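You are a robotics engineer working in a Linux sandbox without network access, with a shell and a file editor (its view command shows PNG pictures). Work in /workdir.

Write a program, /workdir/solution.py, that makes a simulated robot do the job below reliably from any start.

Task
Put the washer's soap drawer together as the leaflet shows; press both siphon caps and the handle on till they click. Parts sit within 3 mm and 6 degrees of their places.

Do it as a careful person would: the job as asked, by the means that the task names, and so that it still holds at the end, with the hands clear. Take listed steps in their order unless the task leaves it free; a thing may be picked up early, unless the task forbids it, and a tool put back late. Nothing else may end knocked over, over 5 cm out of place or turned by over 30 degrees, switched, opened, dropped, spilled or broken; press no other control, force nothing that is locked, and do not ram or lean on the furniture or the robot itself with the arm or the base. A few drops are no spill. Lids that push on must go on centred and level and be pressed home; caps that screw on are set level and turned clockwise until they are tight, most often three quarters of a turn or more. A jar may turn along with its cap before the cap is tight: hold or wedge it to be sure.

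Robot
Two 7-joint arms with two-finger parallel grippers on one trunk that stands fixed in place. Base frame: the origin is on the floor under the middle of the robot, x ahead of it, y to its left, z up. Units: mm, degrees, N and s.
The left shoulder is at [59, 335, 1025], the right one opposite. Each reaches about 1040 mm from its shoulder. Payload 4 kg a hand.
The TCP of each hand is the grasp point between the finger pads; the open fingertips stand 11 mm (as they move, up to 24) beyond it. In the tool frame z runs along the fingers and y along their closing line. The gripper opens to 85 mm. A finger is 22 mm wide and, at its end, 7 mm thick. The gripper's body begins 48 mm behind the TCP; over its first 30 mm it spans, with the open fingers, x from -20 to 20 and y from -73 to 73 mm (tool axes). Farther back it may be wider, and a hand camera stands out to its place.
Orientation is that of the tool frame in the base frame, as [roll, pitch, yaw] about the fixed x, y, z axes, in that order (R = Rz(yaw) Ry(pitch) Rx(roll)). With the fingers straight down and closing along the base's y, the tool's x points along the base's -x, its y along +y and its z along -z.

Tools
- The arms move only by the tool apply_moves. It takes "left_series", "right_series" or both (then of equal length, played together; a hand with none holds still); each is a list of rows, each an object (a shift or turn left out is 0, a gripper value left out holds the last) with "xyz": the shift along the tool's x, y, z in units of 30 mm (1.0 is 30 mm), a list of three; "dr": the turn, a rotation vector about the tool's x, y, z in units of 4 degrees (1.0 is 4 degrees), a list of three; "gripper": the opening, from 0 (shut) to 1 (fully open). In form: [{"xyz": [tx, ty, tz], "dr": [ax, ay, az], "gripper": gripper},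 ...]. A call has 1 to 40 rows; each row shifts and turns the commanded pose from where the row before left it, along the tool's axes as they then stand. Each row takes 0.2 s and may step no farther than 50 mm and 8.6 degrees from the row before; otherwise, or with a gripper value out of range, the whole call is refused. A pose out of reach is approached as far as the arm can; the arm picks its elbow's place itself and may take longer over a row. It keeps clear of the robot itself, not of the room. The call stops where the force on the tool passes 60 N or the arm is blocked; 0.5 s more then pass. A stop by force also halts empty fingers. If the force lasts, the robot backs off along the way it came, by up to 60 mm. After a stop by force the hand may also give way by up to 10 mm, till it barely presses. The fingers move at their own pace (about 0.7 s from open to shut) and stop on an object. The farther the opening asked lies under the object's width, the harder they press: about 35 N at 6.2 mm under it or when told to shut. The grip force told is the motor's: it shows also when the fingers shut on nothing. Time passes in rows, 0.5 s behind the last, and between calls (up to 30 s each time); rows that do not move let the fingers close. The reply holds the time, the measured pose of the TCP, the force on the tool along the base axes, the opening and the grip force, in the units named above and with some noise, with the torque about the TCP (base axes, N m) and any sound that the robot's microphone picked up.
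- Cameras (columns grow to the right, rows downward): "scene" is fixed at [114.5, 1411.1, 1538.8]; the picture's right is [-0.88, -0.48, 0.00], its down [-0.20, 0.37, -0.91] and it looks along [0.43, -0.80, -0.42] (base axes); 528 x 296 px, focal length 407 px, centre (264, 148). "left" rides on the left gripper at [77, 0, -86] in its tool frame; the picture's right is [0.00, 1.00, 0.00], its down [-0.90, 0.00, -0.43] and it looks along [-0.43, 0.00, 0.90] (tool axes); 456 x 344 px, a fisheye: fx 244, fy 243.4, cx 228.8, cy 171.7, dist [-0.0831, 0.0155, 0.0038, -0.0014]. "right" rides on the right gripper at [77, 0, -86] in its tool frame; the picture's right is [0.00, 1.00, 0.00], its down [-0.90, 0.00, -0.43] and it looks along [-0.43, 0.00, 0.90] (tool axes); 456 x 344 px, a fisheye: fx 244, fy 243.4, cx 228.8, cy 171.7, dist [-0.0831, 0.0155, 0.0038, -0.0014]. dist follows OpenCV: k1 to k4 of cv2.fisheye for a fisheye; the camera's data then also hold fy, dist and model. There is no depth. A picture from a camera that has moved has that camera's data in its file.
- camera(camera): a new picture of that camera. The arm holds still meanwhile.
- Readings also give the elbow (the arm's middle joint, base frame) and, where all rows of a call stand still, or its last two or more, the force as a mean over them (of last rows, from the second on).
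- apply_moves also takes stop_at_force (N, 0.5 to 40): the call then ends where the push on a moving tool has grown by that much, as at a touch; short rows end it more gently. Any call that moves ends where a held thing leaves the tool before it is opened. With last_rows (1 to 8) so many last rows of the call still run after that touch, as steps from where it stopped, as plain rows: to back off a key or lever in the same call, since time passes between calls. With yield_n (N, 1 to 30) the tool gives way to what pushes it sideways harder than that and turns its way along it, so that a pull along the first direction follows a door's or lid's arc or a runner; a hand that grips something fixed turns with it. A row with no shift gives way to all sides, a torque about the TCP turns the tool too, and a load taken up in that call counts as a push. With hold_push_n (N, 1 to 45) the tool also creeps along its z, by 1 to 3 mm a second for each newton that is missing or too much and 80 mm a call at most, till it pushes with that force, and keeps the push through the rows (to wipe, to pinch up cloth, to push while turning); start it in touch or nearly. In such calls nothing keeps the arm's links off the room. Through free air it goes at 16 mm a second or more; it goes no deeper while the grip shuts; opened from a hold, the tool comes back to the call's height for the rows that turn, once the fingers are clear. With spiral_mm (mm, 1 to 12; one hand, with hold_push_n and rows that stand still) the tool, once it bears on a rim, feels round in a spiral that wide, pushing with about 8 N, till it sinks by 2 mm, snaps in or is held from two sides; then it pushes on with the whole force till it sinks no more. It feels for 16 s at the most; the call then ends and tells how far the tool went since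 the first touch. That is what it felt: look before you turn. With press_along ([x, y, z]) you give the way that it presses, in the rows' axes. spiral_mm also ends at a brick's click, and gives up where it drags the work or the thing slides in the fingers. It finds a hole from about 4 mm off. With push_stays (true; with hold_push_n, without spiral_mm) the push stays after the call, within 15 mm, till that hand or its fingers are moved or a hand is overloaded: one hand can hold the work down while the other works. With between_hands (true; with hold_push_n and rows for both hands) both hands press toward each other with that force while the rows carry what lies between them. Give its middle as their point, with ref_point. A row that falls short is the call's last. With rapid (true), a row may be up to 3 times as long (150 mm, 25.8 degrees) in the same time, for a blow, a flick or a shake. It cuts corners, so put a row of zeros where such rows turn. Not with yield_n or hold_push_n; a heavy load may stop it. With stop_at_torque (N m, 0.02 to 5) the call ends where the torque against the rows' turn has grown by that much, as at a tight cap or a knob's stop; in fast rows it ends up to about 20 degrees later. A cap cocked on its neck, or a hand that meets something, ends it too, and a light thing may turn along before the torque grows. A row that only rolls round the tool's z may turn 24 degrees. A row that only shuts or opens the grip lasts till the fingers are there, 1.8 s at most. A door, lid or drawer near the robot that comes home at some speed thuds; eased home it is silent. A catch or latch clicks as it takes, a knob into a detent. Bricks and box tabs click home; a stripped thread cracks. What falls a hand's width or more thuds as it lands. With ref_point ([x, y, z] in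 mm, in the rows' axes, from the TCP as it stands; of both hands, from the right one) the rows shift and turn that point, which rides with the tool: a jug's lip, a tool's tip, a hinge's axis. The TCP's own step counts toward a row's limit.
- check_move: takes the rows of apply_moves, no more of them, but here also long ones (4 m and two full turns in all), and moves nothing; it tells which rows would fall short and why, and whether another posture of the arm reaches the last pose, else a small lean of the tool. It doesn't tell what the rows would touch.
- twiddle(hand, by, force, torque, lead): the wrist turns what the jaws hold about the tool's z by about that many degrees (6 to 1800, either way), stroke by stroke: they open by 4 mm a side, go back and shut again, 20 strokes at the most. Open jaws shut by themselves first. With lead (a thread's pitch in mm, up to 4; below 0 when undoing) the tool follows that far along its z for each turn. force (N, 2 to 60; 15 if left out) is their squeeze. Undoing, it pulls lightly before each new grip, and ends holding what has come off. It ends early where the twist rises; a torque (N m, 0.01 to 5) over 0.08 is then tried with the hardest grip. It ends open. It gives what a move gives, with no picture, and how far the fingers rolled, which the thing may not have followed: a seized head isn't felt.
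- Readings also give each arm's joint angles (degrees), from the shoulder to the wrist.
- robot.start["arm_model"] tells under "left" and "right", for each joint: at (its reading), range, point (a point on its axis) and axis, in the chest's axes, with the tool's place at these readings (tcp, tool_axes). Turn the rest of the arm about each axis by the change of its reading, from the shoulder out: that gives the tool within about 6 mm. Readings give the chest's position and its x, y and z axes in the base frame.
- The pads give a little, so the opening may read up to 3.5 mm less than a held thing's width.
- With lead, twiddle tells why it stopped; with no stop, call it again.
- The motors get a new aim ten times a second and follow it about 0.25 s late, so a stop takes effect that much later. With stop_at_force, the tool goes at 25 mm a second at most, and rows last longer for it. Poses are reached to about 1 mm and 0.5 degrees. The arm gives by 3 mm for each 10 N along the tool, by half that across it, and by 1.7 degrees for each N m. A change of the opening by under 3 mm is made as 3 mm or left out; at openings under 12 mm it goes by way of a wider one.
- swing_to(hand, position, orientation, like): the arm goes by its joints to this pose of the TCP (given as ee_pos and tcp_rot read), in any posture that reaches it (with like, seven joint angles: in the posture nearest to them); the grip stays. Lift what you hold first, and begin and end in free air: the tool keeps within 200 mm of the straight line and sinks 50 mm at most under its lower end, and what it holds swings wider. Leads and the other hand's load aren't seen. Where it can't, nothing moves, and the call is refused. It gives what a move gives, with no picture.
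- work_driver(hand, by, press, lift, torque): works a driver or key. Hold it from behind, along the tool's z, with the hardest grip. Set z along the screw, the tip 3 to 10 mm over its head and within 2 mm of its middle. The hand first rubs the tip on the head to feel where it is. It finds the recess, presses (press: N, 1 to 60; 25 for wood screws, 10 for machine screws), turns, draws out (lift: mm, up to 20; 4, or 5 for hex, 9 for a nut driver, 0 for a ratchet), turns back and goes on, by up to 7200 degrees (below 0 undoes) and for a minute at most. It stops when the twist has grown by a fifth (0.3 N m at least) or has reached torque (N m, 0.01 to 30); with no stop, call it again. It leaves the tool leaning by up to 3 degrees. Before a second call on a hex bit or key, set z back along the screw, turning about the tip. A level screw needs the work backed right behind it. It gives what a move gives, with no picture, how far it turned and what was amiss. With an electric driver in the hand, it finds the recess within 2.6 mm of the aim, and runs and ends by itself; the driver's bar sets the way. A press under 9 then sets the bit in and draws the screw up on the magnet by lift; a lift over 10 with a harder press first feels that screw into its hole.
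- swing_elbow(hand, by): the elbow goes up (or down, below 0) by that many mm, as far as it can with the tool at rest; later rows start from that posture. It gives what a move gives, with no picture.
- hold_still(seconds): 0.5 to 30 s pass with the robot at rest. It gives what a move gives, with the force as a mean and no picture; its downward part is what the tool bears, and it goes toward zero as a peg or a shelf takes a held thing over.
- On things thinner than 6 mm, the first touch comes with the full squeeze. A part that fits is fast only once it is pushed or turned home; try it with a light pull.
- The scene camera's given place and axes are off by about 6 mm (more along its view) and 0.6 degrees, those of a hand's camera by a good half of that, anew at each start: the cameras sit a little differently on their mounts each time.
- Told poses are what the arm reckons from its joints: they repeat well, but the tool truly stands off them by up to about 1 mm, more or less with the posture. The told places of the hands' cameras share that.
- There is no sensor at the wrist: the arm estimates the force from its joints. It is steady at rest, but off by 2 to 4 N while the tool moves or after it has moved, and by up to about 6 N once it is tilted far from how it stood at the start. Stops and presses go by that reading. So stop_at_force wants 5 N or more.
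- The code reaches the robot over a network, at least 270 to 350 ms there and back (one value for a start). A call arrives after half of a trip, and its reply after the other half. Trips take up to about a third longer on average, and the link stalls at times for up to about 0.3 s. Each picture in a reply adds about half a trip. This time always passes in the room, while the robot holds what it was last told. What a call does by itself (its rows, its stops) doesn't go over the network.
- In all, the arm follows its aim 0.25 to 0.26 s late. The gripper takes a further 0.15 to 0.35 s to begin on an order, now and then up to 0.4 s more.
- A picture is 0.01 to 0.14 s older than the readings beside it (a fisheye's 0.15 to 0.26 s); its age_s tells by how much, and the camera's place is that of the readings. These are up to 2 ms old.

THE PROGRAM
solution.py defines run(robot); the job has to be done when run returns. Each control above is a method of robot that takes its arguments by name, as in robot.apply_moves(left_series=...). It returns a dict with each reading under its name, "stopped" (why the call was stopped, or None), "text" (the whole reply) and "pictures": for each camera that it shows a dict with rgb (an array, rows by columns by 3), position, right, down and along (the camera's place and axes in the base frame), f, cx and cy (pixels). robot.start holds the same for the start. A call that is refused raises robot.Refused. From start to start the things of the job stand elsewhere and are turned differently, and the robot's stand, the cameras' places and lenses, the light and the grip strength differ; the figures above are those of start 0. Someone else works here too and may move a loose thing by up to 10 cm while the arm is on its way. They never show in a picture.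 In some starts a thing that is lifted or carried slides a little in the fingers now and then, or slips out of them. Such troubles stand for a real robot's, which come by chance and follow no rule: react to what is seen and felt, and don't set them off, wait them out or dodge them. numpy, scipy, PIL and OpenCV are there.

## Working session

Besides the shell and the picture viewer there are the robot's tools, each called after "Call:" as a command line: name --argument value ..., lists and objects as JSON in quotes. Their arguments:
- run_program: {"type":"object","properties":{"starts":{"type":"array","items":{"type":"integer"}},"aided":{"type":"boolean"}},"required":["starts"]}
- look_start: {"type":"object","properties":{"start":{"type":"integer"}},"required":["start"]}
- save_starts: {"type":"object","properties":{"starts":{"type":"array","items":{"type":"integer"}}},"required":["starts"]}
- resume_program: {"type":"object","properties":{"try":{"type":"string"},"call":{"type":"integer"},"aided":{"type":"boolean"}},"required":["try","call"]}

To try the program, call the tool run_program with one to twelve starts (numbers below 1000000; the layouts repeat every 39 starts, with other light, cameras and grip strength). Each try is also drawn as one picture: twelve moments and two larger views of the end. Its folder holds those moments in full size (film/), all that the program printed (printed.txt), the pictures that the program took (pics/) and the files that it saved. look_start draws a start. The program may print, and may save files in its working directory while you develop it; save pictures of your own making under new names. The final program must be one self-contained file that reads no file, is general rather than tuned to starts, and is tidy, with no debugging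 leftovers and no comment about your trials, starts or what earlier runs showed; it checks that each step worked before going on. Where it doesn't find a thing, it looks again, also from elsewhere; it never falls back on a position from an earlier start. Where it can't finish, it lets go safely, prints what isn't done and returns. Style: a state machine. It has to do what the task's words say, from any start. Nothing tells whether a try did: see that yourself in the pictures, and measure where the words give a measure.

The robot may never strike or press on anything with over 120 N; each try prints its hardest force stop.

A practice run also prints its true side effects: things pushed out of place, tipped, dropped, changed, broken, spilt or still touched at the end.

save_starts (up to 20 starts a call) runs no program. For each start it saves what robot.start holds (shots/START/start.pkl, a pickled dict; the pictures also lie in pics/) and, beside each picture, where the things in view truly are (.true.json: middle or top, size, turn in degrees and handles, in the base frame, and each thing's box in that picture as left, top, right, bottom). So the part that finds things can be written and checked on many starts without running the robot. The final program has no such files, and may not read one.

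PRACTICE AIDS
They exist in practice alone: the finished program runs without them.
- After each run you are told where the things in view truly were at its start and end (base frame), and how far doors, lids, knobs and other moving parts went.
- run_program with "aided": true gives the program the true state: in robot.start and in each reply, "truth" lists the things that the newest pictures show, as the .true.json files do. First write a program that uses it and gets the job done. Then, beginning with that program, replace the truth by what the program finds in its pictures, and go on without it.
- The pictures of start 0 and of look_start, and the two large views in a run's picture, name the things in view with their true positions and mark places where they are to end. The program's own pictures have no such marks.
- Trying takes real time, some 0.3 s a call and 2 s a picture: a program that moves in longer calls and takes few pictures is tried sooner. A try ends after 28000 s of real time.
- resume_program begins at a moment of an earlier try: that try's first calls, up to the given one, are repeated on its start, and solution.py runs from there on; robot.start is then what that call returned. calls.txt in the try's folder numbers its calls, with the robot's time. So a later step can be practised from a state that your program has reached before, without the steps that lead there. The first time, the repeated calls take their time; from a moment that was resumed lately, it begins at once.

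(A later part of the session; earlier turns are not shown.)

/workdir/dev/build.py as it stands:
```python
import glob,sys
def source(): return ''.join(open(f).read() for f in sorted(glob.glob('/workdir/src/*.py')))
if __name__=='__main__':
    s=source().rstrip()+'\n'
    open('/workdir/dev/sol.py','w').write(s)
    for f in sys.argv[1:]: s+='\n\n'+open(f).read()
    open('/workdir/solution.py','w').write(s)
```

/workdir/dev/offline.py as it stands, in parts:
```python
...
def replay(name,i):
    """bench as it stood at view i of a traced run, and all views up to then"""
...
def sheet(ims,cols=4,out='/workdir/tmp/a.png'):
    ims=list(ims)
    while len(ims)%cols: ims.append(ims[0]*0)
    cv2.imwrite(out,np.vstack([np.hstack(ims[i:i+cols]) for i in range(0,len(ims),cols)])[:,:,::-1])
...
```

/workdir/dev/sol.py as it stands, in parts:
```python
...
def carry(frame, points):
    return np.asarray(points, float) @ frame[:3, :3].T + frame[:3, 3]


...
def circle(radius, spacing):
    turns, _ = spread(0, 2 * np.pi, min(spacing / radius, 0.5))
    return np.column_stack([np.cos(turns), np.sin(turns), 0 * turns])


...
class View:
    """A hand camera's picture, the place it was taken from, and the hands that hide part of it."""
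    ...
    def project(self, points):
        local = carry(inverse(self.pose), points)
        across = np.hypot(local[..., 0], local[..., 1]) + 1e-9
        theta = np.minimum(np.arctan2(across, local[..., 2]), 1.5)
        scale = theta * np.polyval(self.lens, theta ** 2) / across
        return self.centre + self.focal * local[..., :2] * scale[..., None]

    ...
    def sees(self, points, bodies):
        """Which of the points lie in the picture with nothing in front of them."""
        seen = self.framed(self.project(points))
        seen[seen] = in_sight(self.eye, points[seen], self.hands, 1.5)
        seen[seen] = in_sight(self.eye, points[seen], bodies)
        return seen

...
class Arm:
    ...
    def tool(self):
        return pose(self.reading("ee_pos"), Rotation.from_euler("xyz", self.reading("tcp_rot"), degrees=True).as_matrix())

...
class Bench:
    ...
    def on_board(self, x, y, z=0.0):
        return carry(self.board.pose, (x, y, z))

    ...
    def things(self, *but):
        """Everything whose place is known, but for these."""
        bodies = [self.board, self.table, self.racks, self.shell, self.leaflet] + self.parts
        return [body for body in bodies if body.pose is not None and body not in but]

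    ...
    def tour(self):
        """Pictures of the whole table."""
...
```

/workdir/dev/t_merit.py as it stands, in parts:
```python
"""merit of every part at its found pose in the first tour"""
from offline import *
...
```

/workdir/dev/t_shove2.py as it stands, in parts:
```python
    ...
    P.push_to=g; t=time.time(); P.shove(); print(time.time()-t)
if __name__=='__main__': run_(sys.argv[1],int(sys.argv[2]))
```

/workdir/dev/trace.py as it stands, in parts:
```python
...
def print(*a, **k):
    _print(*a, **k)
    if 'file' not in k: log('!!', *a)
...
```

Call:
run_program --starts '[543,544,545,546,547,548,549,550,551,552,553,554]' --aided true

```text
start 543: the program ran to its end; ended at 1164 s after 500 calls; force stops 0; side effects: none; picture: runs/067_start543/film.png
truly, at the start (base frame, mm): long divider middle [478.0, -20.0, 785.0], turned -90.0 degrees; short divider middle [663.0, -210.0, 784.0], turned -90.0 degrees; gel flap middle [663.0, -290.0, 784.0], turned -90.0 degrees; sieve middle [563.0, -210.0, 784.0], turned -90.0 degrees; short divider middle [563.0, -290.0, 784.0], turned -90.0 degrees; softener cover middle [515.0, 174.0, 763.0], turned 85.0 degrees; front panel middle [628.0, 300.0, 790.0], turned 180.0 degrees; siphon cap middle [704.0, -174.0, 761.0], turned 111.0 degrees; siphon cap middle [469.0, -187.0, 761.0], turned 7.0 degrees; drawer handle middle [629.0, 245.0, 758.0], turned 171.0 degrees; soap drawer job board middle [578.0, 0.0, 752.0], turned -90.0 degrees; soap drawer shell middle [633.0, -16.0, 778.0], turned -90.0 degrees
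truly, at the end (base frame, mm): long divider middle [633.0, -21.0, 789.0], turned -90.0 degrees; short divider middle [599.0, -1.0, 788.0], turned -90.0 degrees; gel flap middle [667.0, 19.0, 788.0], turned -89.0 degrees; sieve middle [667.0, -106.0, 788.0], turned -90.0 degrees; short divider middle [600.0, -71.0, 788.0], turned -90.0 degrees; softener cover middle [599.0, 49.0, 813.0], turned -90.0 degrees; front panel middle [633.0, 108.0, 790.0], turned -180.0 degrees; siphon cap middle [599.0, -36.0, 775.0], turned 139.0 degrees; siphon cap middle [599.0, 29.0, 775.0], turned -46.0 degrees; drawer handle middle [633.0, 127.0, 795.0], turned -180.0 degrees
The drawer is put together.

start 544: the program ran to its end; ended at 1313 s after 547 calls; force stops 0; side effects: none; picture: runs/067_start544/film.png
truly, at the start (base frame, mm): long divider middle [378.0, 30.0, 785.0], turned -90.0 degrees; short divider middle [563.0, -160.0, 784.0], turned -90.0 degrees; gel flap middle [563.0, -240.0, 784.0], turned -90.0 degrees; sieve middle [463.0, -160.0, 784.0], turned -90.0 degrees; short divider middle [463.0, -240.0, 784.0], turned -90.0 degrees; softener cover middle [370.0, 333.0, 763.0], turned 104.0 degrees; front panel middle [528.0, 350.0, 790.0], turned 180.0 degrees; siphon cap middle [540.0, -273.0, 761.0], turned -155.0 degrees; siphon cap middle [425.0, 27.0, 761.0], turned 64.0 degrees; drawer handle middle [426.0, 189.0, 758.0], turned -78.0 degrees; soap drawer shell middle [533.0, 34.0, 778.0], turned -90.0 degrees; soap drawer job board middle [478.0, 50.0, 752.0], turned -90.0 degrees; soap drawer leaflet middle [738.0, 38.0, 873.0], turned -89.0 degrees
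truly, at the end (base frame, mm): long divider middle [532.0, 29.0, 789.0], turned -90.0 degrees; short divider middle [499.0, 49.0, 788.0], turned -90.0 degrees; gel flap middle [566.0, 69.0, 788.0], turned 90.0 degrees; sieve middle [567.0, -56.0, 788.0], turned -90.0 degrees; short divider middle [499.0, -21.0, 788.0], turned 90.0 degrees; softener cover middle [499.0, 99.0, 813.0], turned -90.0 degrees; front panel middle [532.0, 158.0, 790.0], turned -180.0 degrees; siphon cap middle [499.0, 14.0, 775.0], turned 81.0 degrees; siphon cap middle [499.0, 79.0, 775.0], turned 17.0 degrees; drawer handle middle [532.0, 177.0, 795.0], turned -180.0 degrees
aim: the handle left the fingers
The drawer is put together.

start 545: the program ran to its end; ended at 1318 s after 568 calls; force stops 0; side effects: none; picture: runs/067_start545/film.png
truly, at the start (base frame, mm): long divider middle [428.0, 80.0, 785.0], turned -90.0 degrees; short divider middle [613.0, -110.0, 784.0], turned -90.0 degrees; gel flap middle [613.0, -190.0, 784.0], turned -90.0 degrees; sieve middle [513.0, -110.0, 784.0], turned -90.0 degrees; short divider middle [513.0, -190.0, 784.0], turned -90.0 degrees; softener cover middle [420.0, 300.0, 763.0], turned -104.0 degrees; front panel middle [578.0, 400.0, 790.0], turned 180.0 degrees; siphon cap middle [466.0, 40.0, 761.0], turned -166.0 degrees; siphon cap middle [396.0, -71.0, 761.0], turned 41.0 degrees; drawer handle middle [652.0, 458.0, 753.0], turned -18.0 degrees; soap drawer shell middle [583.0, 84.0, 778.0], turned -90.0 degrees; soap drawer job board middle [528.0, 100.0, 752.0], turned -90.0 degrees; soap drawer leaflet middle [785.0, 100.0, 873.0], turned -90.0 degrees
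truly, at the end (base frame, mm): long divider middle [582.0, 79.0, 789.0], turned -90.0 degrees; short divider middle [548.0, 99.0, 788.0], turned -90.0 degrees; gel flap middle [616.0, 119.0, 788.0], turned 90.0 degrees; sieve middle [617.0, -6.0, 788.0], turned -90.0 degrees; short divider middle [548.0, 29.0, 788.0], turned -90.0 degrees; softener cover middle [548.0, 149.0, 813.0], turned -90.0 degrees; front panel middle [582.0, 208.0, 790.0], turned -180.0 degrees; siphon cap middle [548.0, 129.0, 775.0], turned -51.0 degrees; siphon cap middle [548.0, 64.0, 775.0], turned -30.0 degrees; drawer handle middle [582.0, 226.0, 795.0], turned -180.0 degrees
The drawer is put together.

start 546: the program ran to its end; ended at 1491 s after 645 calls; force stops 0; side effects: none; picture: runs/067_start546/film.png
truly, at the start (base frame, mm): long divider middle [528.0, 80.0, 785.0], turned -90.0 degrees; short divider middle [713.0, -110.0, 784.0], turned -90.0 degrees; gel flap middle [713.0, -190.0, 784.0], turned -90.0 degrees; sieve middle [613.0, -110.0, 784.0], turned -90.0 degrees; short divider middle [613.0, -190.0, 784.0], turned -90.0 degrees; softener cover middle [526.0, 282.0, 763.0], turned -107.0 degrees; front panel middle [678.0, 400.0, 790.0], turned 180.0 degrees; siphon cap middle [507.0, -72.0, 761.0], turned 44.0 degrees; siphon cap middle [785.0, -229.0, 756.0], turned -40.0 degrees; drawer handle middle [720.0, 464.0, 751.0], turned 160.0 degrees; soap drawer job board middle [628.0, 100.0, 752.0], turned -90.0 degrees; soap drawer shell middle [683.0, 84.0, 778.0], turned -90.0 degrees
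truly, at the end (base frame, mm): long divider middle [684.0, 78.0, 789.0], turned -90.0 degrees; short divider middle [650.0, 99.0, 788.0], turned -90.0 degrees; gel flap middle [718.0, 118.0, 788.0], turned -90.0 degrees; sieve middle [717.0, -7.0, 788.0], turned -90.0 degrees; short divider middle [650.0, 29.0, 788.0], turned -91.0 degrees; softener cover middle [650.0, 149.0, 813.0], turned -90.0 degrees; front panel middle [685.0, 208.0, 790.0], turned 180.0 degrees; siphon cap middle [650.0, 64.0, 775.0], turned 150.0 degrees; siphon cap middle [650.0, 129.0, 775.0], turned 20.0 degrees; drawer handle middle [685.0, 226.0, 795.0], turned 180.0 degrees
reach: the siphon cap is not where it was
aim: the handle left the fingers
The drawer is put together.

start 547: the program ran to its end; ended at 1360 s after 577 calls; force stops 0; side effects: none; picture: runs/067_start547/film.png
truly, at the start (base frame, mm): long divider middle [528.0, -70.0, 785.0], turned -90.0 degrees; short divider middle [713.0, -260.0, 784.0], turned -90.0 degrees; gel flap middle [713.0, -340.0, 784.0], turned -90.0 degrees; sieve middle [613.0, -260.0, 784.0], turned -90.0 degrees; short divider middle [613.0, -340.0, 784.0], turned -90.0 degrees; softener cover middle [543.0, 149.0, 763.0], turned -144.0 degrees; front panel middle [678.0, 250.0, 790.0], turned 180.0 degrees; siphon cap middle [568.0, 19.0, 761.0], turned -14.0 degrees; siphon cap middle [636.0, -417.0, 751.0], turned 21.0 degrees; drawer handle middle [737.0, 159.0, 758.0], turned 94.0 degrees; soap drawer job board middle [628.0, -50.0, 752.0], turned -90.0 degrees; soap drawer shell middle [683.0, -66.0, 778.0], turned -90.0 degrees; soap drawer leaflet middle [886.0, -66.0, 873.0], turned -90.0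 degrees
truly, at the end (base frame, mm): long divider middle [683.0, -71.0, 789.0], turned -90.0 degrees; short divider middle [650.0, -51.0, 788.0], turned -90.0 degrees; gel flap middle [717.0, -32.0, 788.0], turned -90.0 degrees; sieve middle [717.0, -156.0, 788.0], turned -90.0 degrees; short divider middle [649.0, -120.0, 788.0], turned -91.0 degrees; softener cover middle [650.0, -1.0, 813.0], turned -91.0 degrees; front panel middle [684.0, 58.0, 790.0], turned 180.0 degrees; siphon cap middle [649.0, -86.0, 775.0], turned 41.0 degrees; siphon cap middle [650.0, -21.0, 775.0], turned -163.0 degrees; drawer handle middle [685.0, 77.0, 795.0], turned 180.0 degrees
set_down: the handle left the fingers
The drawer is put together.

start 548: the program ran to its end; ended at 1461 s after 611 calls; force stops 0; side effects: none; picture: runs/067_start548/film.png
truly, at the start (base frame, mm): long divider middle [528.0, -70.0, 785.0], turned -90.0 degrees; short divider middle [713.0, -260.0, 784.0], turned -90.0 degrees; gel flap middle [713.0, -340.0, 784.0], turned -90.0 degrees; sieve middle [613.0, -260.0, 784.0], turned -90.0 degrees; short divider middle [613.0, -340.0, 784.0], turned -90.0 degrees; softener cover middle [533.0, 176.0, 763.0], turned -90.0 degrees; front panel middle [678.0, 250.0, 790.0], turned 180.0 degrees; siphon cap middle [560.0, -289.0, 761.0], turned -13.0 degrees; siphon cap middle [498.0, -422.0, 751.0], turned -52.0 degrees; drawer handle middle [729.0, 304.0, 753.0], turned -13.0 degrees; soap drawer job board middle [628.0, -50.0, 752.0], turned -90.0 degrees; soap drawer shell middle [683.0, -66.0, 778.0], turned -90.0 degrees
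truly, at the end (base frame, mm): long divider middle [684.0, -71.0, 789.0], turned -90.0 degrees; short divider middle [650.0, -51.0, 788.0], turned -90.0 degrees; gel flap middle [718.0, -31.0, 788.0], turned -89.0 degrees; sieve middle [718.0, -156.0, 788.0], turned -90.0 degrees; short divider middle [650.0, -121.0, 788.0], turned -90.0 degrees; softener cover middle [650.0, -2.0, 813.0], turned -90.0 degrees; front panel middle [685.0, 58.0, 790.0], turned 180.0 degrees; siphon cap middle [650.0, -21.0, 775.0], turned 102.0 degrees; siphon cap middle [650.0, -86.0, 775.0], turned 93.0 degrees; drawer handle middle [685.0, 76.0, 795.0], turned 180.0 degrees
take_stock: the siphon cap is nowhere to be seen
The drawer is put together.

start 549: the program ran to its end; ended at 1333 s after 580 calls; force stops 0; side effects: none; picture: runs/067_start549/film.png
truly, at the start (base frame, mm): long divider middle [528.0, -20.0, 785.0], turned -90.0 degrees; short divider middle [713.0, -210.0, 784.0], turned -90.0 degrees; gel flap middle [713.0, -290.0, 784.0], turned -90.0 degrees; sieve middle [613.0, -210.0, 784.0], turned -90.0 degrees; short divider middle [613.0, -290.0, 784.0], turned -90.0 degrees; softener cover middle [539.0, 190.0, 763.0], turned 68.0 degrees; front panel middle [678.0, 300.0, 790.0], turned 180.0 degrees; siphon cap middle [619.0, -360.0, 751.0], turned 2.0 degrees; siphon cap middle [673.0, -242.0, 761.0], turned -2.0 degrees; drawer handle middle [528.0, 344.0, 757.0], turned -167.0 degrees; soap drawer job board middle [628.0, 0.0, 752.0], turned -90.0 degrees; soap drawer shell middle [683.0, -16.0, 778.0], turned -90.0 degrees
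truly, at the end (base frame, mm): long divider middle [683.0, -21.0, 789.0], turned -90.0 degrees; short divider middle [650.0, 0.0, 788.0], turned -90.0 degrees; gel flap middle [718.0, 19.0, 788.0], turned -90.0 degrees; sieve middle [716.0, -106.0, 788.0], turned -91.0 degrees; short divider middle [649.0, -70.0, 788.0], turned -90.0 degrees; softener cover middle [650.0, 49.0, 813.0], turned -90.0 degrees; front panel middle [685.0, 108.0, 790.0], turned 180.0 degrees; siphon cap middle [650.0, -36.0, 775.0], turned 71.0 degrees; siphon cap middle [650.0, 29.0, 775.0], turned 165.0 degrees; drawer handle middle [685.0, 127.0, 795.0], turned 180.0 degrees
back_out: the short divider does not go in
The drawer is put together.

start 550: the program ran to its end; ended at 1225 s after 495 calls; force stops 0; side effects: none; picture: runs/067_start550/film.png
truly, at the start (base frame, mm): long divider middle [428.0, 30.0, 785.0], turned -90.0 degrees; short divider middle [613.0, -160.0, 784.0], turned -90.0 degrees; gel flap middle [613.0, -240.0, 784.0], turned -90.0 degrees; sieve middle [513.0, -160.0, 784.0], turned -90.0 degrees; short divider middle [513.0, -240.0, 784.0], turned -90.0 degrees; softener cover middle [433.0, 276.0, 763.0], turned -90.0 degrees; front panel middle [578.0, 350.0, 790.0], turned 180.0 degrees; siphon cap middle [477.0, 9.0, 761.0], turned 36.0 degrees; siphon cap middle [468.0, -314.0, 751.0], turned -104.0 degrees; drawer handle middle [498.0, 278.0, 758.0], turned -91.0 degrees; soap drawer shell middle [583.0, 34.0, 778.0], turned -90.0 degrees; soap drawer job board middle [528.0, 50.0, 752.0], turned -90.0 degrees; soap drawer leaflet middle [785.0, 50.0, 873.0], turned -90.0 degrees
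truly, at the end (base frame, mm): long divider middle [583.0, 29.0, 789.0], turned -90.0 degrees; short divider middle [549.0, 49.0, 788.0], turned -90.0 degrees; gel flap middle [616.0, 69.0, 788.0], turned 90.0 degrees; sieve middle [617.0, -55.0, 788.0], turned -90.0 degrees; short divider middle [549.0, -21.0, 788.0], turned -90.0 degrees; softener cover middle [549.0, 98.0, 813.0], turned -90.0 degrees; front panel middle [582.0, 158.0, 790.0], turned -180.0 degrees; siphon cap middle [548.0, 79.0, 775.0], turned 130.0 degrees; siphon cap middle [549.0, 14.0, 775.0], turned 60.0 degrees; drawer handle middle [582.0, 177.0, 795.0], turned -180.0 degrees
aim: the long divider left the fingers
take: the short divider left the fingers
The drawer is put together.

start 551: the program ran to its end; ended at 1216 s after 489 calls; force stops 0; side effects: none; picture: runs/067_start551/film.png
truly, at the start (base frame, mm): long divider middle [378.0, 30.0, 785.0], turned -90.0 degrees; short divider middle [563.0, -160.0, 784.0], turned -90.0 degrees; gel flap middle [563.0, -240.0, 784.0], turned -90.0 degrees; sieve middle [463.0, -160.0, 784.0], turned -90.0 degrees; short divider middle [463.0, -240.0, 784.0], turned -90.0 degrees; softener cover middle [377.0, 238.0, 763.0], turned 22.0 degrees; front panel middle [528.0, 350.0, 790.0], turned 180.0 degrees; siphon cap middle [640.0, -275.0, 751.0], turned -68.0 degrees; siphon cap middle [524.0, -312.0, 751.0], turned 167.0 degrees; drawer handle middle [541.0, 199.0, 758.0], turned -9.0 degrees; soap drawer shell middle [533.0, 34.0, 778.0], turned -90.0 degrees; soap drawer job board middle [478.0, 50.0, 752.0], turned -90.0 degrees; soap drawer leaflet middle [738.0, 51.0, 873.0], turned -90.0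 degrees
truly, at the end (base frame, mm): long divider middle [533.0, 30.0, 789.0], turned -90.0 degrees; short divider middle [498.0, 49.0, 788.0], turned 90.0 degrees; gel flap middle [567.0, 70.0, 788.0], turned 90.0 degrees; sieve middle [568.0, -56.0, 788.0], turned -90.0 degrees; short divider middle [499.0, -21.0, 788.0], turned 91.0 degrees; softener cover middle [499.0, 99.0, 813.0], turned -90.0 degrees; front panel middle [532.0, 158.0, 790.0], turned -180.0 degrees; siphon cap middle [499.0, 79.0, 775.0], turned 90.0 degrees; siphon cap middle [499.0, 14.0, 775.0], turned 13.0 degrees; drawer handle middle [532.0, 177.0, 795.0], turned -180.0 degrees
The drawer is put together.

start 552: the program ran to its end; ended at 1145 s after 461 calls; force stops 0; side effects: none; picture: runs/067_start552/film.png
truly, at the start (base frame, mm): long divider middle [428.0, 80.0, 785.0], turned -90.0 degrees; short divider middle [613.0, -110.0, 784.0], turned -90.0 degrees; gel flap middle [613.0, -190.0, 784.0], turned -90.0 degrees; sieve middle [513.0, -110.0, 784.0], turned -90.0 degrees; short divider middle [513.0, -190.0, 784.0], turned -90.0 degrees; softener cover middle [458.0, 280.0, 763.0], turned 90.0 degrees; front panel middle [578.0, 400.0, 790.0], turned 180.0 degrees; siphon cap middle [529.0, -260.0, 751.0], turned 160.0 degrees; siphon cap middle [419.0, -226.0, 761.0], turned 10.0 degrees; drawer handle middle [605.0, 343.0, 758.0], turned 5.0 degrees; soap drawer shell middle [583.0, 84.0, 778.0], turned -90.0 degrees; soap drawer job board middle [528.0, 100.0, 752.0], turned -90.0 degrees; soap drawer leaflet middle [785.0, 100.0, 873.0], turned -90.0 degrees
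truly, at the end (base frame, mm): long divider middle [582.0, 79.0, 789.0], turned -90.0 degrees; short divider middle [549.0, 99.0, 788.0], turned -90.0 degrees; gel flap middle [617.0, 120.0, 788.0], turned 90.0 degrees; sieve middle [617.0, -5.0, 788.0], turned -90.0 degrees; short divider middle [549.0, 29.0, 788.0], turned -90.0 degrees; softener cover middle [548.0, 148.0, 813.0], turned -90.0 degrees; front panel middle [581.0, 208.0, 790.0], turned -180.0 degrees; siphon cap middle [549.0, 64.0, 775.0], turned -27.0 degrees; siphon cap middle [548.0, 129.0, 775.0], turned 139.0 degrees; drawer handle middle [581.0, 227.0, 795.0], turned 0.0 degrees
aim: the sieve left the fingers
back_out: the softener cover does not go in
The drawer is put together.

start 553: the program ran to its end; ended at 1289 s after 558 calls; force stops 0; side effects: none; picture: runs/067_start553/film.png
truly, at the start (base frame, mm): long divider middle [478.0, -70.0, 785.0], turned -90.0 degrees; short divider middle [663.0, -260.0, 784.0], turned -90.0 degrees; gel flap middle [663.0, -340.0, 784.0], turned -90.0 degrees; sieve middle [563.0, -260.0, 784.0], turned -90.0 degrees; short divider middle [563.0, -340.0, 784.0], turned -90.0 degrees; softener cover middle [521.0, 134.0, 763.0], turned 103.0 degrees; front panel middle [628.0, 250.0, 790.0], turned 180.0 degrees; siphon cap middle [599.0, -420.0, 751.0], turned -110.0 degrees; siphon cap middle [691.0, -413.0, 751.0], turned -9.0 degrees; drawer handle middle [525.0, -64.0, 758.0], turned -101.0 degrees; soap drawer job board middle [578.0, -50.0, 752.0], turned -90.0 degrees; soap drawer shell middle [633.0, -66.0, 778.0], turned -90.0 degrees; soap drawer leaflet middle [837.0, -71.0, 873.0], turned -92.0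 degrees
truly, at the end (base frame, mm): long divider middle [633.0, -72.0, 789.0], turned -90.0 degrees; short divider middle [599.0, -51.0, 788.0], turned -91.0 degrees; gel flap middle [667.0, -32.0, 788.0], turned -90.0 degrees; sieve middle [666.0, -156.0, 788.0], turned -90.0 degrees; short divider middle [598.0, -121.0, 788.0], turned -91.0 degrees; softener cover middle [599.0, -2.0, 813.0], turned -91.0 degrees; front panel middle [634.0, 58.0, 790.0], turned 180.0 degrees; siphon cap middle [599.0, -21.0, 775.0], turned -140.0 degrees; siphon cap middle [599.0, -86.0, 775.0], turned 12.0 degrees; drawer handle middle [634.0, 77.0, 795.0], turned 180.0 degrees
The drawer is put together.

start 554: the program ran to its end; ended at 1263 s after 551 calls; force stops 0; side effects: none; picture: runs/067_start554/film.png
truly, at the start (base frame, mm): long divider middle [528.0, 30.0, 785.0], turned -90.0 degrees; short divider middle [713.0, -160.0, 784.0], turned -90.0 degrees; gel flap middle [713.0, -240.0, 784.0], turned -90.0 degrees; sieve middle [613.0, -160.0, 784.0], turned -90.0 degrees; short divider middle [613.0, -240.0, 784.0], turned -90.0 degrees; softener cover middle [555.0, 223.0, 763.0], turned 4.0 degrees; front panel middle [678.0, 350.0, 790.0], turned 180.0 degrees; siphon cap middle [591.0, -281.0, 761.0], turned 134.0 degrees; siphon cap middle [649.0, -210.0, 761.0], turned 18.0 degrees; drawer handle middle [588.0, 299.0, 758.0], turned -13.0 degrees; soap drawer job board middle [628.0, 50.0, 752.0], turned -90.0 degrees; soap drawer shell middle [683.0, 34.0, 778.0], turned -90.0 degrees
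truly, at the end (base frame, mm): long divider middle [683.0, 29.0, 789.0], turned -90.0 degrees; short divider middle [649.0, 49.0, 788.0], turned -90.0 degrees; gel flap middle [717.0, 69.0, 788.0], turned -90.0 degrees; sieve middle [717.0, -56.0, 788.0], turned -90.0 degrees; short divider middle [649.0, -20.0, 788.0], turned -90.0 degrees; softener cover middle [650.0, 99.0, 813.0], turned -90.0 degrees; front panel middle [684.0, 158.0, 790.0], turned 180.0 degrees; siphon cap middle [649.0, 14.0, 775.0], turned 128.0 degrees; siphon cap middle [649.0, 79.0, 775.0], turned -57.0 degrees; drawer handle middle [684.0, 177.0, 795.0], turned 180.0 degrees
The drawer is put together.
```

```bash
cd /workdir; for d in runs/067_*; do f=$d/log.txt; echo "$(basename $d) snaps=$(grep -c 'heard:.*snap' $f) weak=$(grep -c 'weak push' $f) home=$(grep -c '== press_home' $f) recheck=$(grep -c '== recheck' $f) slot=$(grep -c '== feel_for' $f) thud=$(grep -c thud $f)"; done; F='s/head pan, tilt: \[[^]]*\]\( | \)\?//; s/the force on the tool changed by as much as was asked.*/FORCE/'; for s in 549 552; do grep -B12 -A9 "does not go in" runs/067_start$s/log.txt | grep -v "short left\|short right" | sed "$F" | cut -c1-185; echo; done; grep -B14 -A14 "nowhere" runs/067_start548/log.txt | cut -c1-170 | grep -i "cap\|=="
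```

```text
067_start543 snaps=3 weak=0 home=1 recheck=0 slot=0 thud=0
067_start544 snaps=3 weak=0 home=0 recheck=0 slot=0 thud=0
067_start545 snaps=3 weak=4 home=4 recheck=2 slot=0 thud=0
067_start546 snaps=3 weak=4 home=4 recheck=0 slot=0 thud=0
067_start547 snaps=3 weak=0 home=0 recheck=0 slot=0 thud=0
067_start548 snaps=3 weak=4 home=4 recheck=0 slot=0 thud=0
067_start549 snaps=3 weak=4 home=4 recheck=1 slot=0 thud=0
067_start550 snaps=3 weak=0 home=0 recheck=1 slot=0 thud=0
067_start551 snaps=3 weak=0 home=0 recheck=0 slot=0 thud=0
067_start552 snaps=3 weak=0 home=0 recheck=0 slot=0 thud=0
067_start553 snaps=3 weak=4 home=4 recheck=0 slot=0 thud=0
067_start554 snaps=3 weak=4 home=4 recheck=0 slot=0 thud=0
   call r 7 {'stop_at_force': 10} F [1.0, 1.0, 2.0] open 13.9 0.1  
   call r 3  F [1.0, 1.0, 2.0] open 4.1 35.5  
   call r 7 {'stop_at_force': 11} F [1.0, 1.0, -1.0] open 4.1 34.8  
== aim [short divider] t=802 cpu=136 views=57 call=343
  gauge short divider 0.85 moved [0.9, 1.1, -1.2, 0.7, -0.5, -0.3] to place [3.0, 0.7, 69.1, 0.8, -8.5, -0.0] shell [-0.0, -0.1, -0.0, -0.0, 0.0, -0.0] [-0.1, 0.3, -0.1] [57, 58]
== fit [short divider] t=813 cpu=138 views=59 call=349
   call r 3  F [1.0, 0.0, 1.0] open 4.1 35.1 [2.0, -0.0, 64.2, 0.3, -7.9, -0.1] 
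   call r 3  F [1.0, -0.0, 1.0] open 4.1 35.1 [2.3, 0.2, 63.5, -0.0, -8.2, 0.0] 
   call r 23 {'stop_at_force': 12} F [1.0, 1.0, 1.0] open 4.1 35.0 [-0.1, -0.2, 44.1, -0.1, -0.1, 0.1] 
   call r 17 {'stop_at_force': 14} F [0.0, 2.0, 7.0] open 4.1 35.0 [0.7, -0.2, 3.7, -0.0, -0.2, -0.0] 
== back_out [short divider] t=828 cpu=138 views=59 call=353
!! back_out: the short divider does not go in
== recover [short divider] t=832 cpu=138 views=59 call=354
== aim [short divider] t=832 cpu=138 views=59 call=354
  gauge short divider 0.81 moved [-0.8, -1.6, -3.4, -1.9, 0.6, -0.1] to place [2.5, -2.6, 65.5, -2.0, -7.3, -0.3] shell [-0.0, -0.0, 0.0, -0.0, 0.0, 0.0] [0.1, 0.3, -0.4] [59, 60]
== fit [short divider] t=846 cpu=140 views=61 call=362
   call r 3  F [2.0, 0.0, 1.0] open 4.1 35.4 [1.5, -1.6, 63.9, -0.3, -8.0, 0.1] 
   call r 3  F [1.0, 0.0, 0.0] open 4.1 35.7 [3.2, 0.4, 62.6, 0.4, -8.1, 0.1] 
   call r 23 {'stop_at_force': 12} F [1.0, -0.0, 2.0] open 4.1 35.0 [1.0, 0.8, 43.2, 0.1, -0.0, 0.1] 
   call r 17 {'stop_at_force': 14} F [1.0, 0.0, 3.0] open 4.1 35.1 [1.2, 0.3, 0.4, 0.2, -0.0, 0.0] 
== release [short divider] t=862 cpu=140 views=61 call=366

== take [softener cover] t=889 cpu=132 views=70 call=355
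   call l 7 {'stop_at_force': 10} F [2.0, 0.0, 3.0] open 22.4 0.0  
   call l 3  F [2.0, 0.0, 3.0] open 11.9 38.3  
   call l 7 {'stop_at_force': 11} F [1.0, 1.0, -0.0] open 11.9 38.4  
== aim [softener cover] t=898 cpu=132 views=70 call=359
  gauge softener cover 0.81 moved [-0.2, 0.1, -0.2, -0.0, -0.3, -0.1] to place [-2.1, 0.2, 24.0, 0.1, -0.6, -0.1] shell [0.0, 0.4, 0.0, 0.0, -0.0, -0.0] [-0.8, 0.4, -0.7] [70, 71]
== fit [softener cover] t=916 cpu=134 views=72 call=366
   call l 3  F [0.0, 1.0, 2.0] open 11.9 38.3 [-2.9, -0.6, 18.3, 0.0, -0.1, -0.1] 
   call l 14 {'stop_at_force': 12} F [-0.0, 2.0, 6.0] open 11.9 39.1 [0.5, 0.1, 5.7, -0.1, -0.4, -0.1] 
   call l 4 {'stop_at_force': 14} F [-2.0, 2.0, 10.0] open 11.9 38.9 [1.6, 1.2, 4.5, 0.2, -1.0, -0.1] 
== back_out [softener cover] t=925 cpu=134 views=72 call=369
!! back_out: the softener cover does not go in
== recover [softener cover] t=927 cpu=134 views=72 call=370
== aim [softener cover] t=927 cpu=134 views=72 call=370
  gauge softener cover 0.81 moved [-0.8, -0.1, -2.7, -0.4, 2.5, -0.0] to place [-4.9, -0.4, 20.8, -0.6, 2.5, -0.2] shell [0.0, -0.1, 0.1, 0.0, -0.0, 0.0] [-0.4, -0.3, -0.7] [72, 73]
== fit [softener cover] t=943 cpu=137 views=74 call=378
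   call l 3  F [-1.0, -0.0, 2.0] open 11.9 38.9 [-3.0, 0.6, 18.1, -0.0, 0.1, 0.2] 
   call l 14 {'stop_at_force': 12} F [-0.0, 2.0, 2.0] open 11.9 38.7 [0.0, 0.2, 3.8, -0.0, 0.1, 0.2] 
   call l 4 {'stop_at_force': 14} F [0.0, 2.0, 6.0] open 11.9 38.7 [0.0, 0.6, 0.6, -0.1, 0.1, 0.2] 
== release [softener cover] t=952 cpu=137 views=74 call=381
== check [softener cover] t=960 cpu=137 views=74 call=385

  gauge siphon cap 0.76 moved [-0.7, 0.3, -1.0, 0.6, 0.2, 0.0] to place [-0.8, 0.4, -1.0, 0.6, 0.2, 0.0] shell [0.0, -0.0, 0.0, 0.0, 0.0, -0.0] [-0.7, 0.0, -1.8] [29, 30]
== done [siphon cap] t=430 cpu=69 views=31 call=174
== choose_part [siphon cap] t=430 cpu=69 views=31 call=174
== search [siphon cap] t=430 cpu=69 views=31 call=174
== take_stock [siphon cap] t=508 cpu=81 views=41 call=208
  spot siphon cap False None  []  [31, 32, 33, 34]
!! take_stock: the siphon cap is nowhere to be seen
== recover [siphon cap] t=508 cpu=92 views=41 call=208
== choose_part [siphon cap] t=508 cpu=92 views=41 call=208
== search [siphon cap] t=508 cpu=92 views=41 call=208
== take_stock [siphon cap] t=616 cpu=99 views=51 call=245
  spot siphon cap True [-131.1, -371.4, 1.0] [-0.1, 1.0, -0.01] [0.84, 0.82, 0.83, 0.91, 0.91, 0.91] [-152.7, -400.9, -25.0] [41, 42, 43, 44]
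== choose_part [siphon cap] t=616 cpu=110 views=51 call=245
```

```bash
cd /workdir/dev; cat offline.py; grep "spot siphon" ../runs/067_start548/log.txt | head -4 | cut -c1-170
```

```text
import build,pickle,glob,json,time,sys,os
exec(build.source())
def truth(s):
    T={}
    for c in ['scene','left','right']:
        for t in json.load(open(f'/workdir/shots/{s}/pics/000_{c}.true.json'))['things']: T[(t['name'],tuple(t['centre']))]=t
    return list(T.values())
class Fake:
    def __init__(s,start): s.start=start
def load(d):
    recs=pickle.load(open(d+'/views.pkl','rb'))
    b=Bench(Fake(recs[0]['readings'])); V=[]
    for r in recs:
        b.readings.update(r['readings']); arm=b.arms[r['arm']=='right']
        V.append(b.view({'pictures':{r['arm']:r['pic']}},arm))
    return b,V
def draw(views,bodies,out,cols=3,s=1.4,imgs=None,others=()):
    ims=[]
    for i,v in enumerate(views):
        a=cv2.resize((v.rgb if imgs is None else imgs[i]).astype(np.uint8),None,fx=s,fy=s,interpolation=cv2.INTER_CUBIC)
        for b in bodies:
            p,_=v.edges(b,list(bodies)+list(others))
            for u in v.project(carry(b.pose,p)): cv2.circle(a,tuple(int(x*16) for x in (u+.5)*s-.5),8,(255,0,255),-1,shift=4)
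        ims.append(a)
    while len(ims)%cols: ims.append(ims[0]*0)
    cv2.imwrite(out,np.vstack([np.hstack(ims[i:i+cols]) for i in range(0,len(ims),cols)])[:,:,::-1])
DIRS={int(d.split('start')[1]):d for d in sorted(glob.glob('/workdir/runs/00[67]_*')) if len(pickle.load(open(d+'/views.pkl','rb')))>5}
np.set_printoptions(suppress=True,linewidth=200)
def ready(s):
    k=pickle.load(open('/workdir/dev/kit.pkl','rb'))[s]; b,V=load(DIRS[s])
    b.shell.pose,b.leaflet.pose=k['shell'],k['leaflet']; b.lay_out(b.shell.pose@inverse(SHELL_STANDS))
    for a,m,w in zip(b.arms,k['mounts'],k['white']): a.mount,a.white=m,w
    for v,d in zip(V,k['drift']): v.drift=d
    for p in b.parts:
        if p.rack is not None: p.pose=b.board.pose@p.rack
    return b,V[2:]
def replay(name,i):
    """bench as it stood at view i of a traced run, and all views up to then"""
    d=glob.glob(f'/workdir/runs/*{name}')[0]; recs=pickle.load(open(d+'/views.pkl','rb'))
    b=Bench(Fake(recs[0]['readings'])); V=[]
    for r in recs[:i+1]:
        b.readings.update(r['readings']); arm=b.arms[r['arm']=='right']
        V.append(b.view({'pictures':{r['arm']:r['pic']}},arm))
    k=recs[i]['snap']; b.lay_out(k['board']); b.shell.pose,b.leaflet.pose=k['shell'],k['leaflet']
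    for p,(q,f) in zip(b.parts,k['parts']): p.pose,p.fitted=q,f
    for a,m,w,l in zip(b.arms,k['mounts'],k['white'],k['loads']):
        a.mount,a.white,a.aim=m,w,a.tool
        if l: a.load,a.hold=b.parts[l[0]],l[1]
    return b,V
def crop(v,c,half=60,n=400,bodies=(),others=()):
    f=frame_of(c,c-v.eye,-Z+0.01*X); g=np.linspace(-half,half,n)
    P=carry(f,np.stack(np.meshgrid(g,g,[0.]),-1)[:,:,0])
    im=np.ascontiguousarray(sample(v.rgb,v.project(P),cv2.INTER_CUBIC).clip(0,255).astype(np.uint8))
    e=carry(inverse(f),v.eye)
    for b in bodies:
        p,_=v.edges(b,list(bodies)+list(others)); q=carry(inverse(f)@b.pose,p); q=e+(q-e)*(-e[2]/(q[:,2:]-e[2]))
        for u in (q[:,:2]+half)/(2*half)*(n-1): cv2.circle(im,tuple(int(x*16) for x in u),14,(255,0,255),-1,cv2.LINE_AA,shift=4)
    return im
def sheet(ims,cols=4,out='/workdir/tmp/a.png'):
    ims=list(ims)
    while len(ims)%cols: ims.append(ims[0]*0)
    cv2.imwrite(out,np.vstack([np.hstack(ims[i:i+cols]) for i in range(0,len(ims),cols)])[:,:,::-1])
import io,re
def thaw(run,call,state):
    """job as it stood at a state of a traced run"""
    d=glob.glob(f'/workdir/runs/*{run}')[0]
    S=[s for s in pickle.load(open(d+'/states.pkl','rb')) if s[0]==call and s[1]==state][-1]
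    N=int(re.findall(rf'== {state} .*views=(\d+) call={call}\n',open(d+'/log.txt').read())[-1])
    recs=pickle.load(open(d+'/views.pkl','rb')); job=Job(Fake(recs[N-1]['readings'])); b=job.bench
    objs=[job,b,*b.arms,b.board,b.table,b.racks,b.shell,b.leaflet,b.surrounds,*b.parts]
    class U(pickle.Unpickler):
        def persistent_load(self,t): return objs[t[1]] if t[0]=='obj' else globals()[t[1]](*t[2]) if t[0]=='nt' else None
    for o,x in zip(objs,U(io.BytesIO(S[2])).load()): vars(o).update(x)
    for a in b.arms:
        b.readings[a.name+'_ee_pos']=a.aim[:3,3]; b.readings[a.name+'_tcp_rot']=Rotation.from_matrix(a.aim[:3,:3]).as_euler('xyz',degrees=True)
    return job
  spot siphon cap True [-68.1, -239.5, 11.1] [0.14, 0.99, -0.0] [0.93, 0.85, 0.94, 0.85, 0.38, 0.37] [-0.6, -0.1, -0.9] [2, 3, 4, 5]
  spot siphon cap False None  []  [2, 3, 4, 5]
  spot siphon cap True [-69.2, -239.8, 10.9] [0.14, 0.99, -0.01] [0.97] [-1.7, -0.4, -1.2] [12, 13]
  spot siphon cap True [-59.1, -153.0, 11.1] [0.0, 1.0, -0.02] [0.94] [-0.5, 0.4, -1.0] [17, 18]
```

```bash
cd /workdir/dev; export OMP_NUM_THREADS=1 OPENBLAS_NUM_THREADS=1; cat > /tmp/t.py <<'EOF'
import sys; sys.path.insert(0,'/workdir/dev')
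from offline import *
b,V=replay('067_start548',50)
c=b.on_board(-131.1,-371.4,1)
ims=[]
for rng in (range(2,12),range(31,41),range(41,51)):
    print([(i,int(V[i].sees(c[None]+10*Z,b.things())[0]),int(np.linalg.norm(V[i].eye-c))) for i in rng])
for i in (2,3,31,32,41,42):
    im=V[i].rgb.astype(np.uint8).copy(); u=V[i].project(c[None])[0]; cv2.circle(im,tuple(int(x) for x in u),25,(255,0,255),1); ims.append(im)
sheet(ims,2)
EOF
python3 /tmp/t.py
```

```text
[(2, 0, 359), (3, 1, 301), (4, 0, 472), (5, 0, 364), (6, 0, 423), (7, 0, 681), (8, 0, 889), (9, 0, 487), (10, 1, 572), (11, 0, 420)]
[(31, 0, 357), (32, 1, 301), (33, 0, 474), (34, 0, 367), (35, 0, 429), (36, 0, 683), (37, 0, 890), (38, 0, 489), (39, 1, 574), (40, 0, 422)]
[(41, 1, 367), (42, 1, 301), (43, 0, 475), (44, 0, 367), (45, 0, 426), (46, 0, 692), (47, 0, 880), (48, 0, 488), (49, 1, 573), (50, 0, 407)]
```

View /workdir/tmp/a.png

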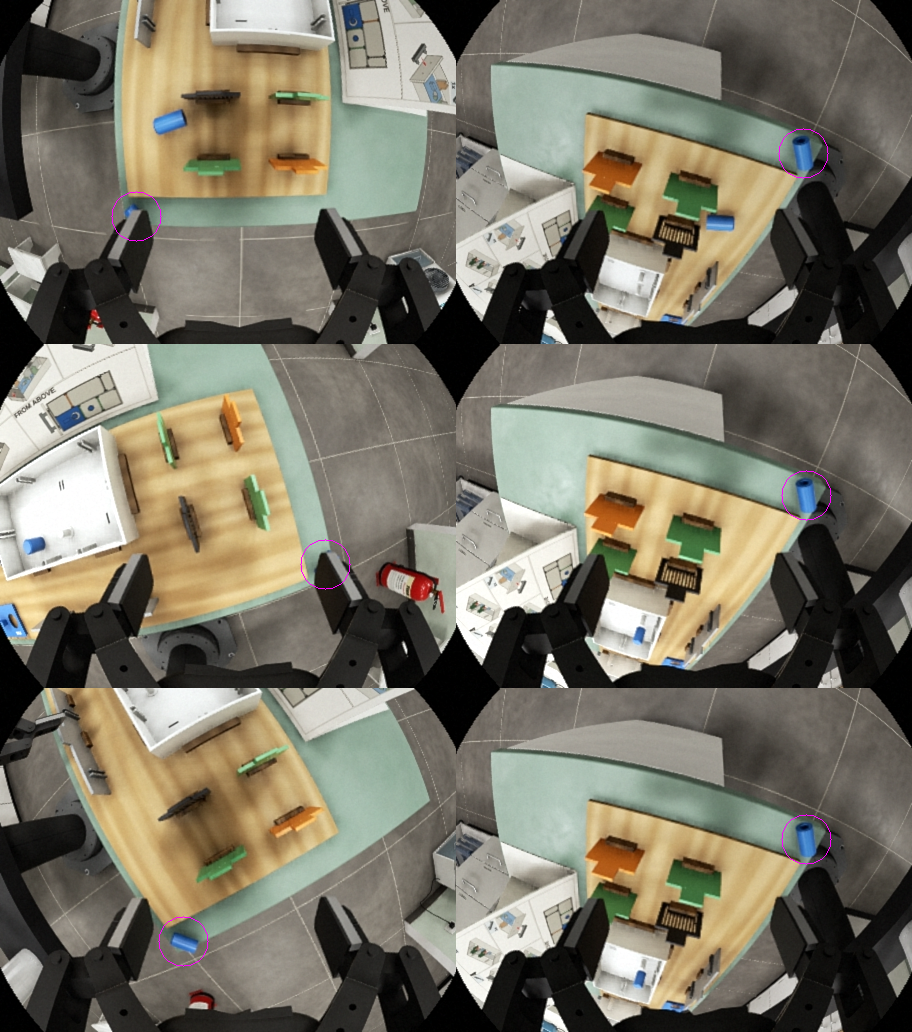

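```bash
cd /workdir; sed -n '/^class View/,/def evidence/p' src/30_vision.py | head -70; grep -n "^TABLE\|^BOARD" src/20_shapes.py
```

```text
class View:
    """A hand camera's picture, the place it was taken from, and the hands that hide part of it."""

    def __init__(self, picture, arm, tool, hands, steady=STEADY_VIEW):
        self.picture, self.rgb = picture, np.asarray(picture["rgb"], np.float32)
        self.focal = np.array([picture["f"], picture.get("fy", picture["f"])])
        self.centre = np.array([picture["cx"], picture["cy"]])
        self.lens = np.r_[np.asarray(picture["dist"], float)[::-1], 1.0]
        self.arm, self.told, self.hands = arm, tool @ EYE, hands
        self.drift, self.steady, self.casts = np.zeros(6), steady, {}

    @property
    def pose(self):
        return self.told @ nudge(self.arm.mount + self.drift)

    @property
    def eye(self):
        return self.pose[:3, 3]

    def project(self, points):
        local = carry(inverse(self.pose), points)
        across = np.hypot(local[..., 0], local[..., 1]) + 1e-9
        theta = np.minimum(np.arctan2(across, local[..., 2]), 1.5)
        scale = theta * np.polyval(self.lens, theta ** 2) / across
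        return self.centre + self.focal * local[..., :2] * scale[..., None]

    def rays(self, pixels):
        flat = (pixels - self.centre) / self.focal
        radius = np.linalg.norm(flat, axis=-1, keepdims=True) + 1e-9
        theta = radius
        for _ in range(8):
            theta = radius / np.polyval(self.lens, theta ** 2)
        return np.concatenate([flat / radius * np.sin(theta), np.cos(theta)], axis=-1) @ self.pose[:3, :3].T

    def framed(self, pixels, border=4):
        size = np.array(self.rgb.shape[1::-1])
        return (((pixels > border) & (pixels < size - 1 - border)).all(-1)
                & (np.linalg.norm((pixels - self.centre) / self.focal, axis=-1) < 0.95))

    def sees(self, points, bodies):
        """Which of the points lie in the picture with nothing in front of them."""
        seen = self.framed(self.project(points))
        seen[seen] = in_sight(self.eye, points[seen], self.hands, 1.5)
        seen[seen] = in_sight(self.eye, points[seen], bodies)
        return seen

    @cached_property
    def grid(self):
        """Every second pixel of every second row."""
        rows, columns = self.rgb.shape[:2]
        return np.stack(np.meshgrid(np.arange(0.5, columns, 2), np.arange(0.5, rows, 2)), axis=-1)

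    def depth(self, bodies, grown):
        """For each pixel, how far off the nearest of these bodies is."""
        nearest = np.full(self.grid.shape[:2], FAR_OFF, np.float32)
        for body in bodies:
            key = body.shape, body.pose.tobytes(), grown
            if key not in self.casts:
                self.casts[key] = body.entry(self.eye, self.rays(self.grid).reshape(-1, 3), grown).astype(np.float32)
            nearest = np.minimum(nearest, self.casts[key].reshape(nearest.shape))
        return nearest.repeat(2, 0).repeat(2, 1)

    def covered(self, bodies, grown):
        return self.depth(bodies, grown) < FAR_OFF

    @property
    def blind(self):
        return self.covered(self.hands, 1.0) | ~self.framed(self.grid, 0).repeat(2, 0).repeat(2, 1)

    def likeness(self, colour):
195:BOARD = Shape([(-140, 140, -340, 340, -10, 0)], spacing=6)
196:TABLE = Shape([(-155, 360, -385, 385, -40, -10)], spacing=20)
```

```bash
cd /workdir/dev; export OMP_NUM_THREADS=1 OPENBLAS_NUM_THREADS=1; cat > t_tour.py <<'EOF'
from offline import *
def cover(b,V,pts):
    return sum((v.sees(pts,b.things(*b.parts))&(np.linalg.norm(pts-v.eye,axis=1)<450)).astype(int) for v in V)
xs=np.array([-143,-100,-30,50,130,200,270,340]); ys=np.array([-372,-330,-270,-200,-100,0,100,200,270,330,372])
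G=np.array([(x,y,3) for x in xs for y in ys])
def sim(b,pic,jit,unrest):
    b.unrest=unrest
    def go(arm,tool,*a):
        b.readings[arm.name+'_ee_pos']=tool[:3,3]; b.readings[arm.name+'_tcp_rot']=Rotation.from_matrix(tool[:3,:3]).as_euler('xyz',degrees=True); arm.aim=tool; return True
    b.go=go; b.look=lambda arm: View(pic,arm,arm.tool,[arm.hand])
    return b.tour()
if __name__=='__main__':
    A=[];B=[]
    for run in ['067_start548','067_start545','067_start551','066_start538']:
        b,V=replay(run,12); pts=carry(b.board.pose,G)
        A.append(cover(b,V[2:12],pts)>1)
        for u in (1,2,3): B.append(cover(b,sim(b,V[0].picture,0,u),pts)>1)
    print('first tour'); print(np.mean(A,0).reshape(len(xs),-1).round(1))
    print('later tours'); print(np.mean(B,0).reshape(len(xs),-1).round(1))
EOF
time python3 t_tour.py
```

```text
first tour
[[0.  1.  1.  1.  1.  1.  1.  1.  0.8 1.  0. ]
 [0.8 1.  1.  1.  1.  1.  1.  1.  1.  1.  0.8]
 [1.  1.  1.  1.  1.  1.  1.  1.  1.  1.  1. ]
 [1.  1.  1.  1.  0.  0.  0.  0.  1.  1.  1. ]
 [0.  1.  1.  1.  0.  0.  0.2 1.  1.  1.  0. ]
 [1.  1.  1.  0.  0.  0.  0.  0.  1.  1.  1. ]
 [1.  1.  1.  0.  0.  0.  0.  0.  1.  1.  1. ]
 [0.  0.2 0.  0.  0.  0.  0.  0.  0.  0.  0. ]]
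later tours
[[0.7 1.  0.9 1.  1.  1.  1.  1.  0.8 1.  0.6]
 [0.8 1.  1.  1.  1.  1.  1.  1.  1.  1.  0.8]
 [1.  1.  1.  1.  1.  1.  1.  1.  1.  1.  1. ]
 [1.  1.  1.  1.  0.  0.  0.  0.  1.  1.  1. ]
 [0.9 1.  1.  1.  0.  0.  0.5 1.  1.  1.  0.6]
 [0.8 0.7 1.  0.  0.  0.  0.  0.  0.8 0.7 0.9]
 [0.5 0.5 0.3 0.  0.  0.  0.  0.  0.8 0.6 0.5]
 [0.  0.  0.  0.  0.  0.  0.  0.  0.  0.  0. ]]
real	0m36.835s
user	0m36.595s
sys	0m0.176s
```

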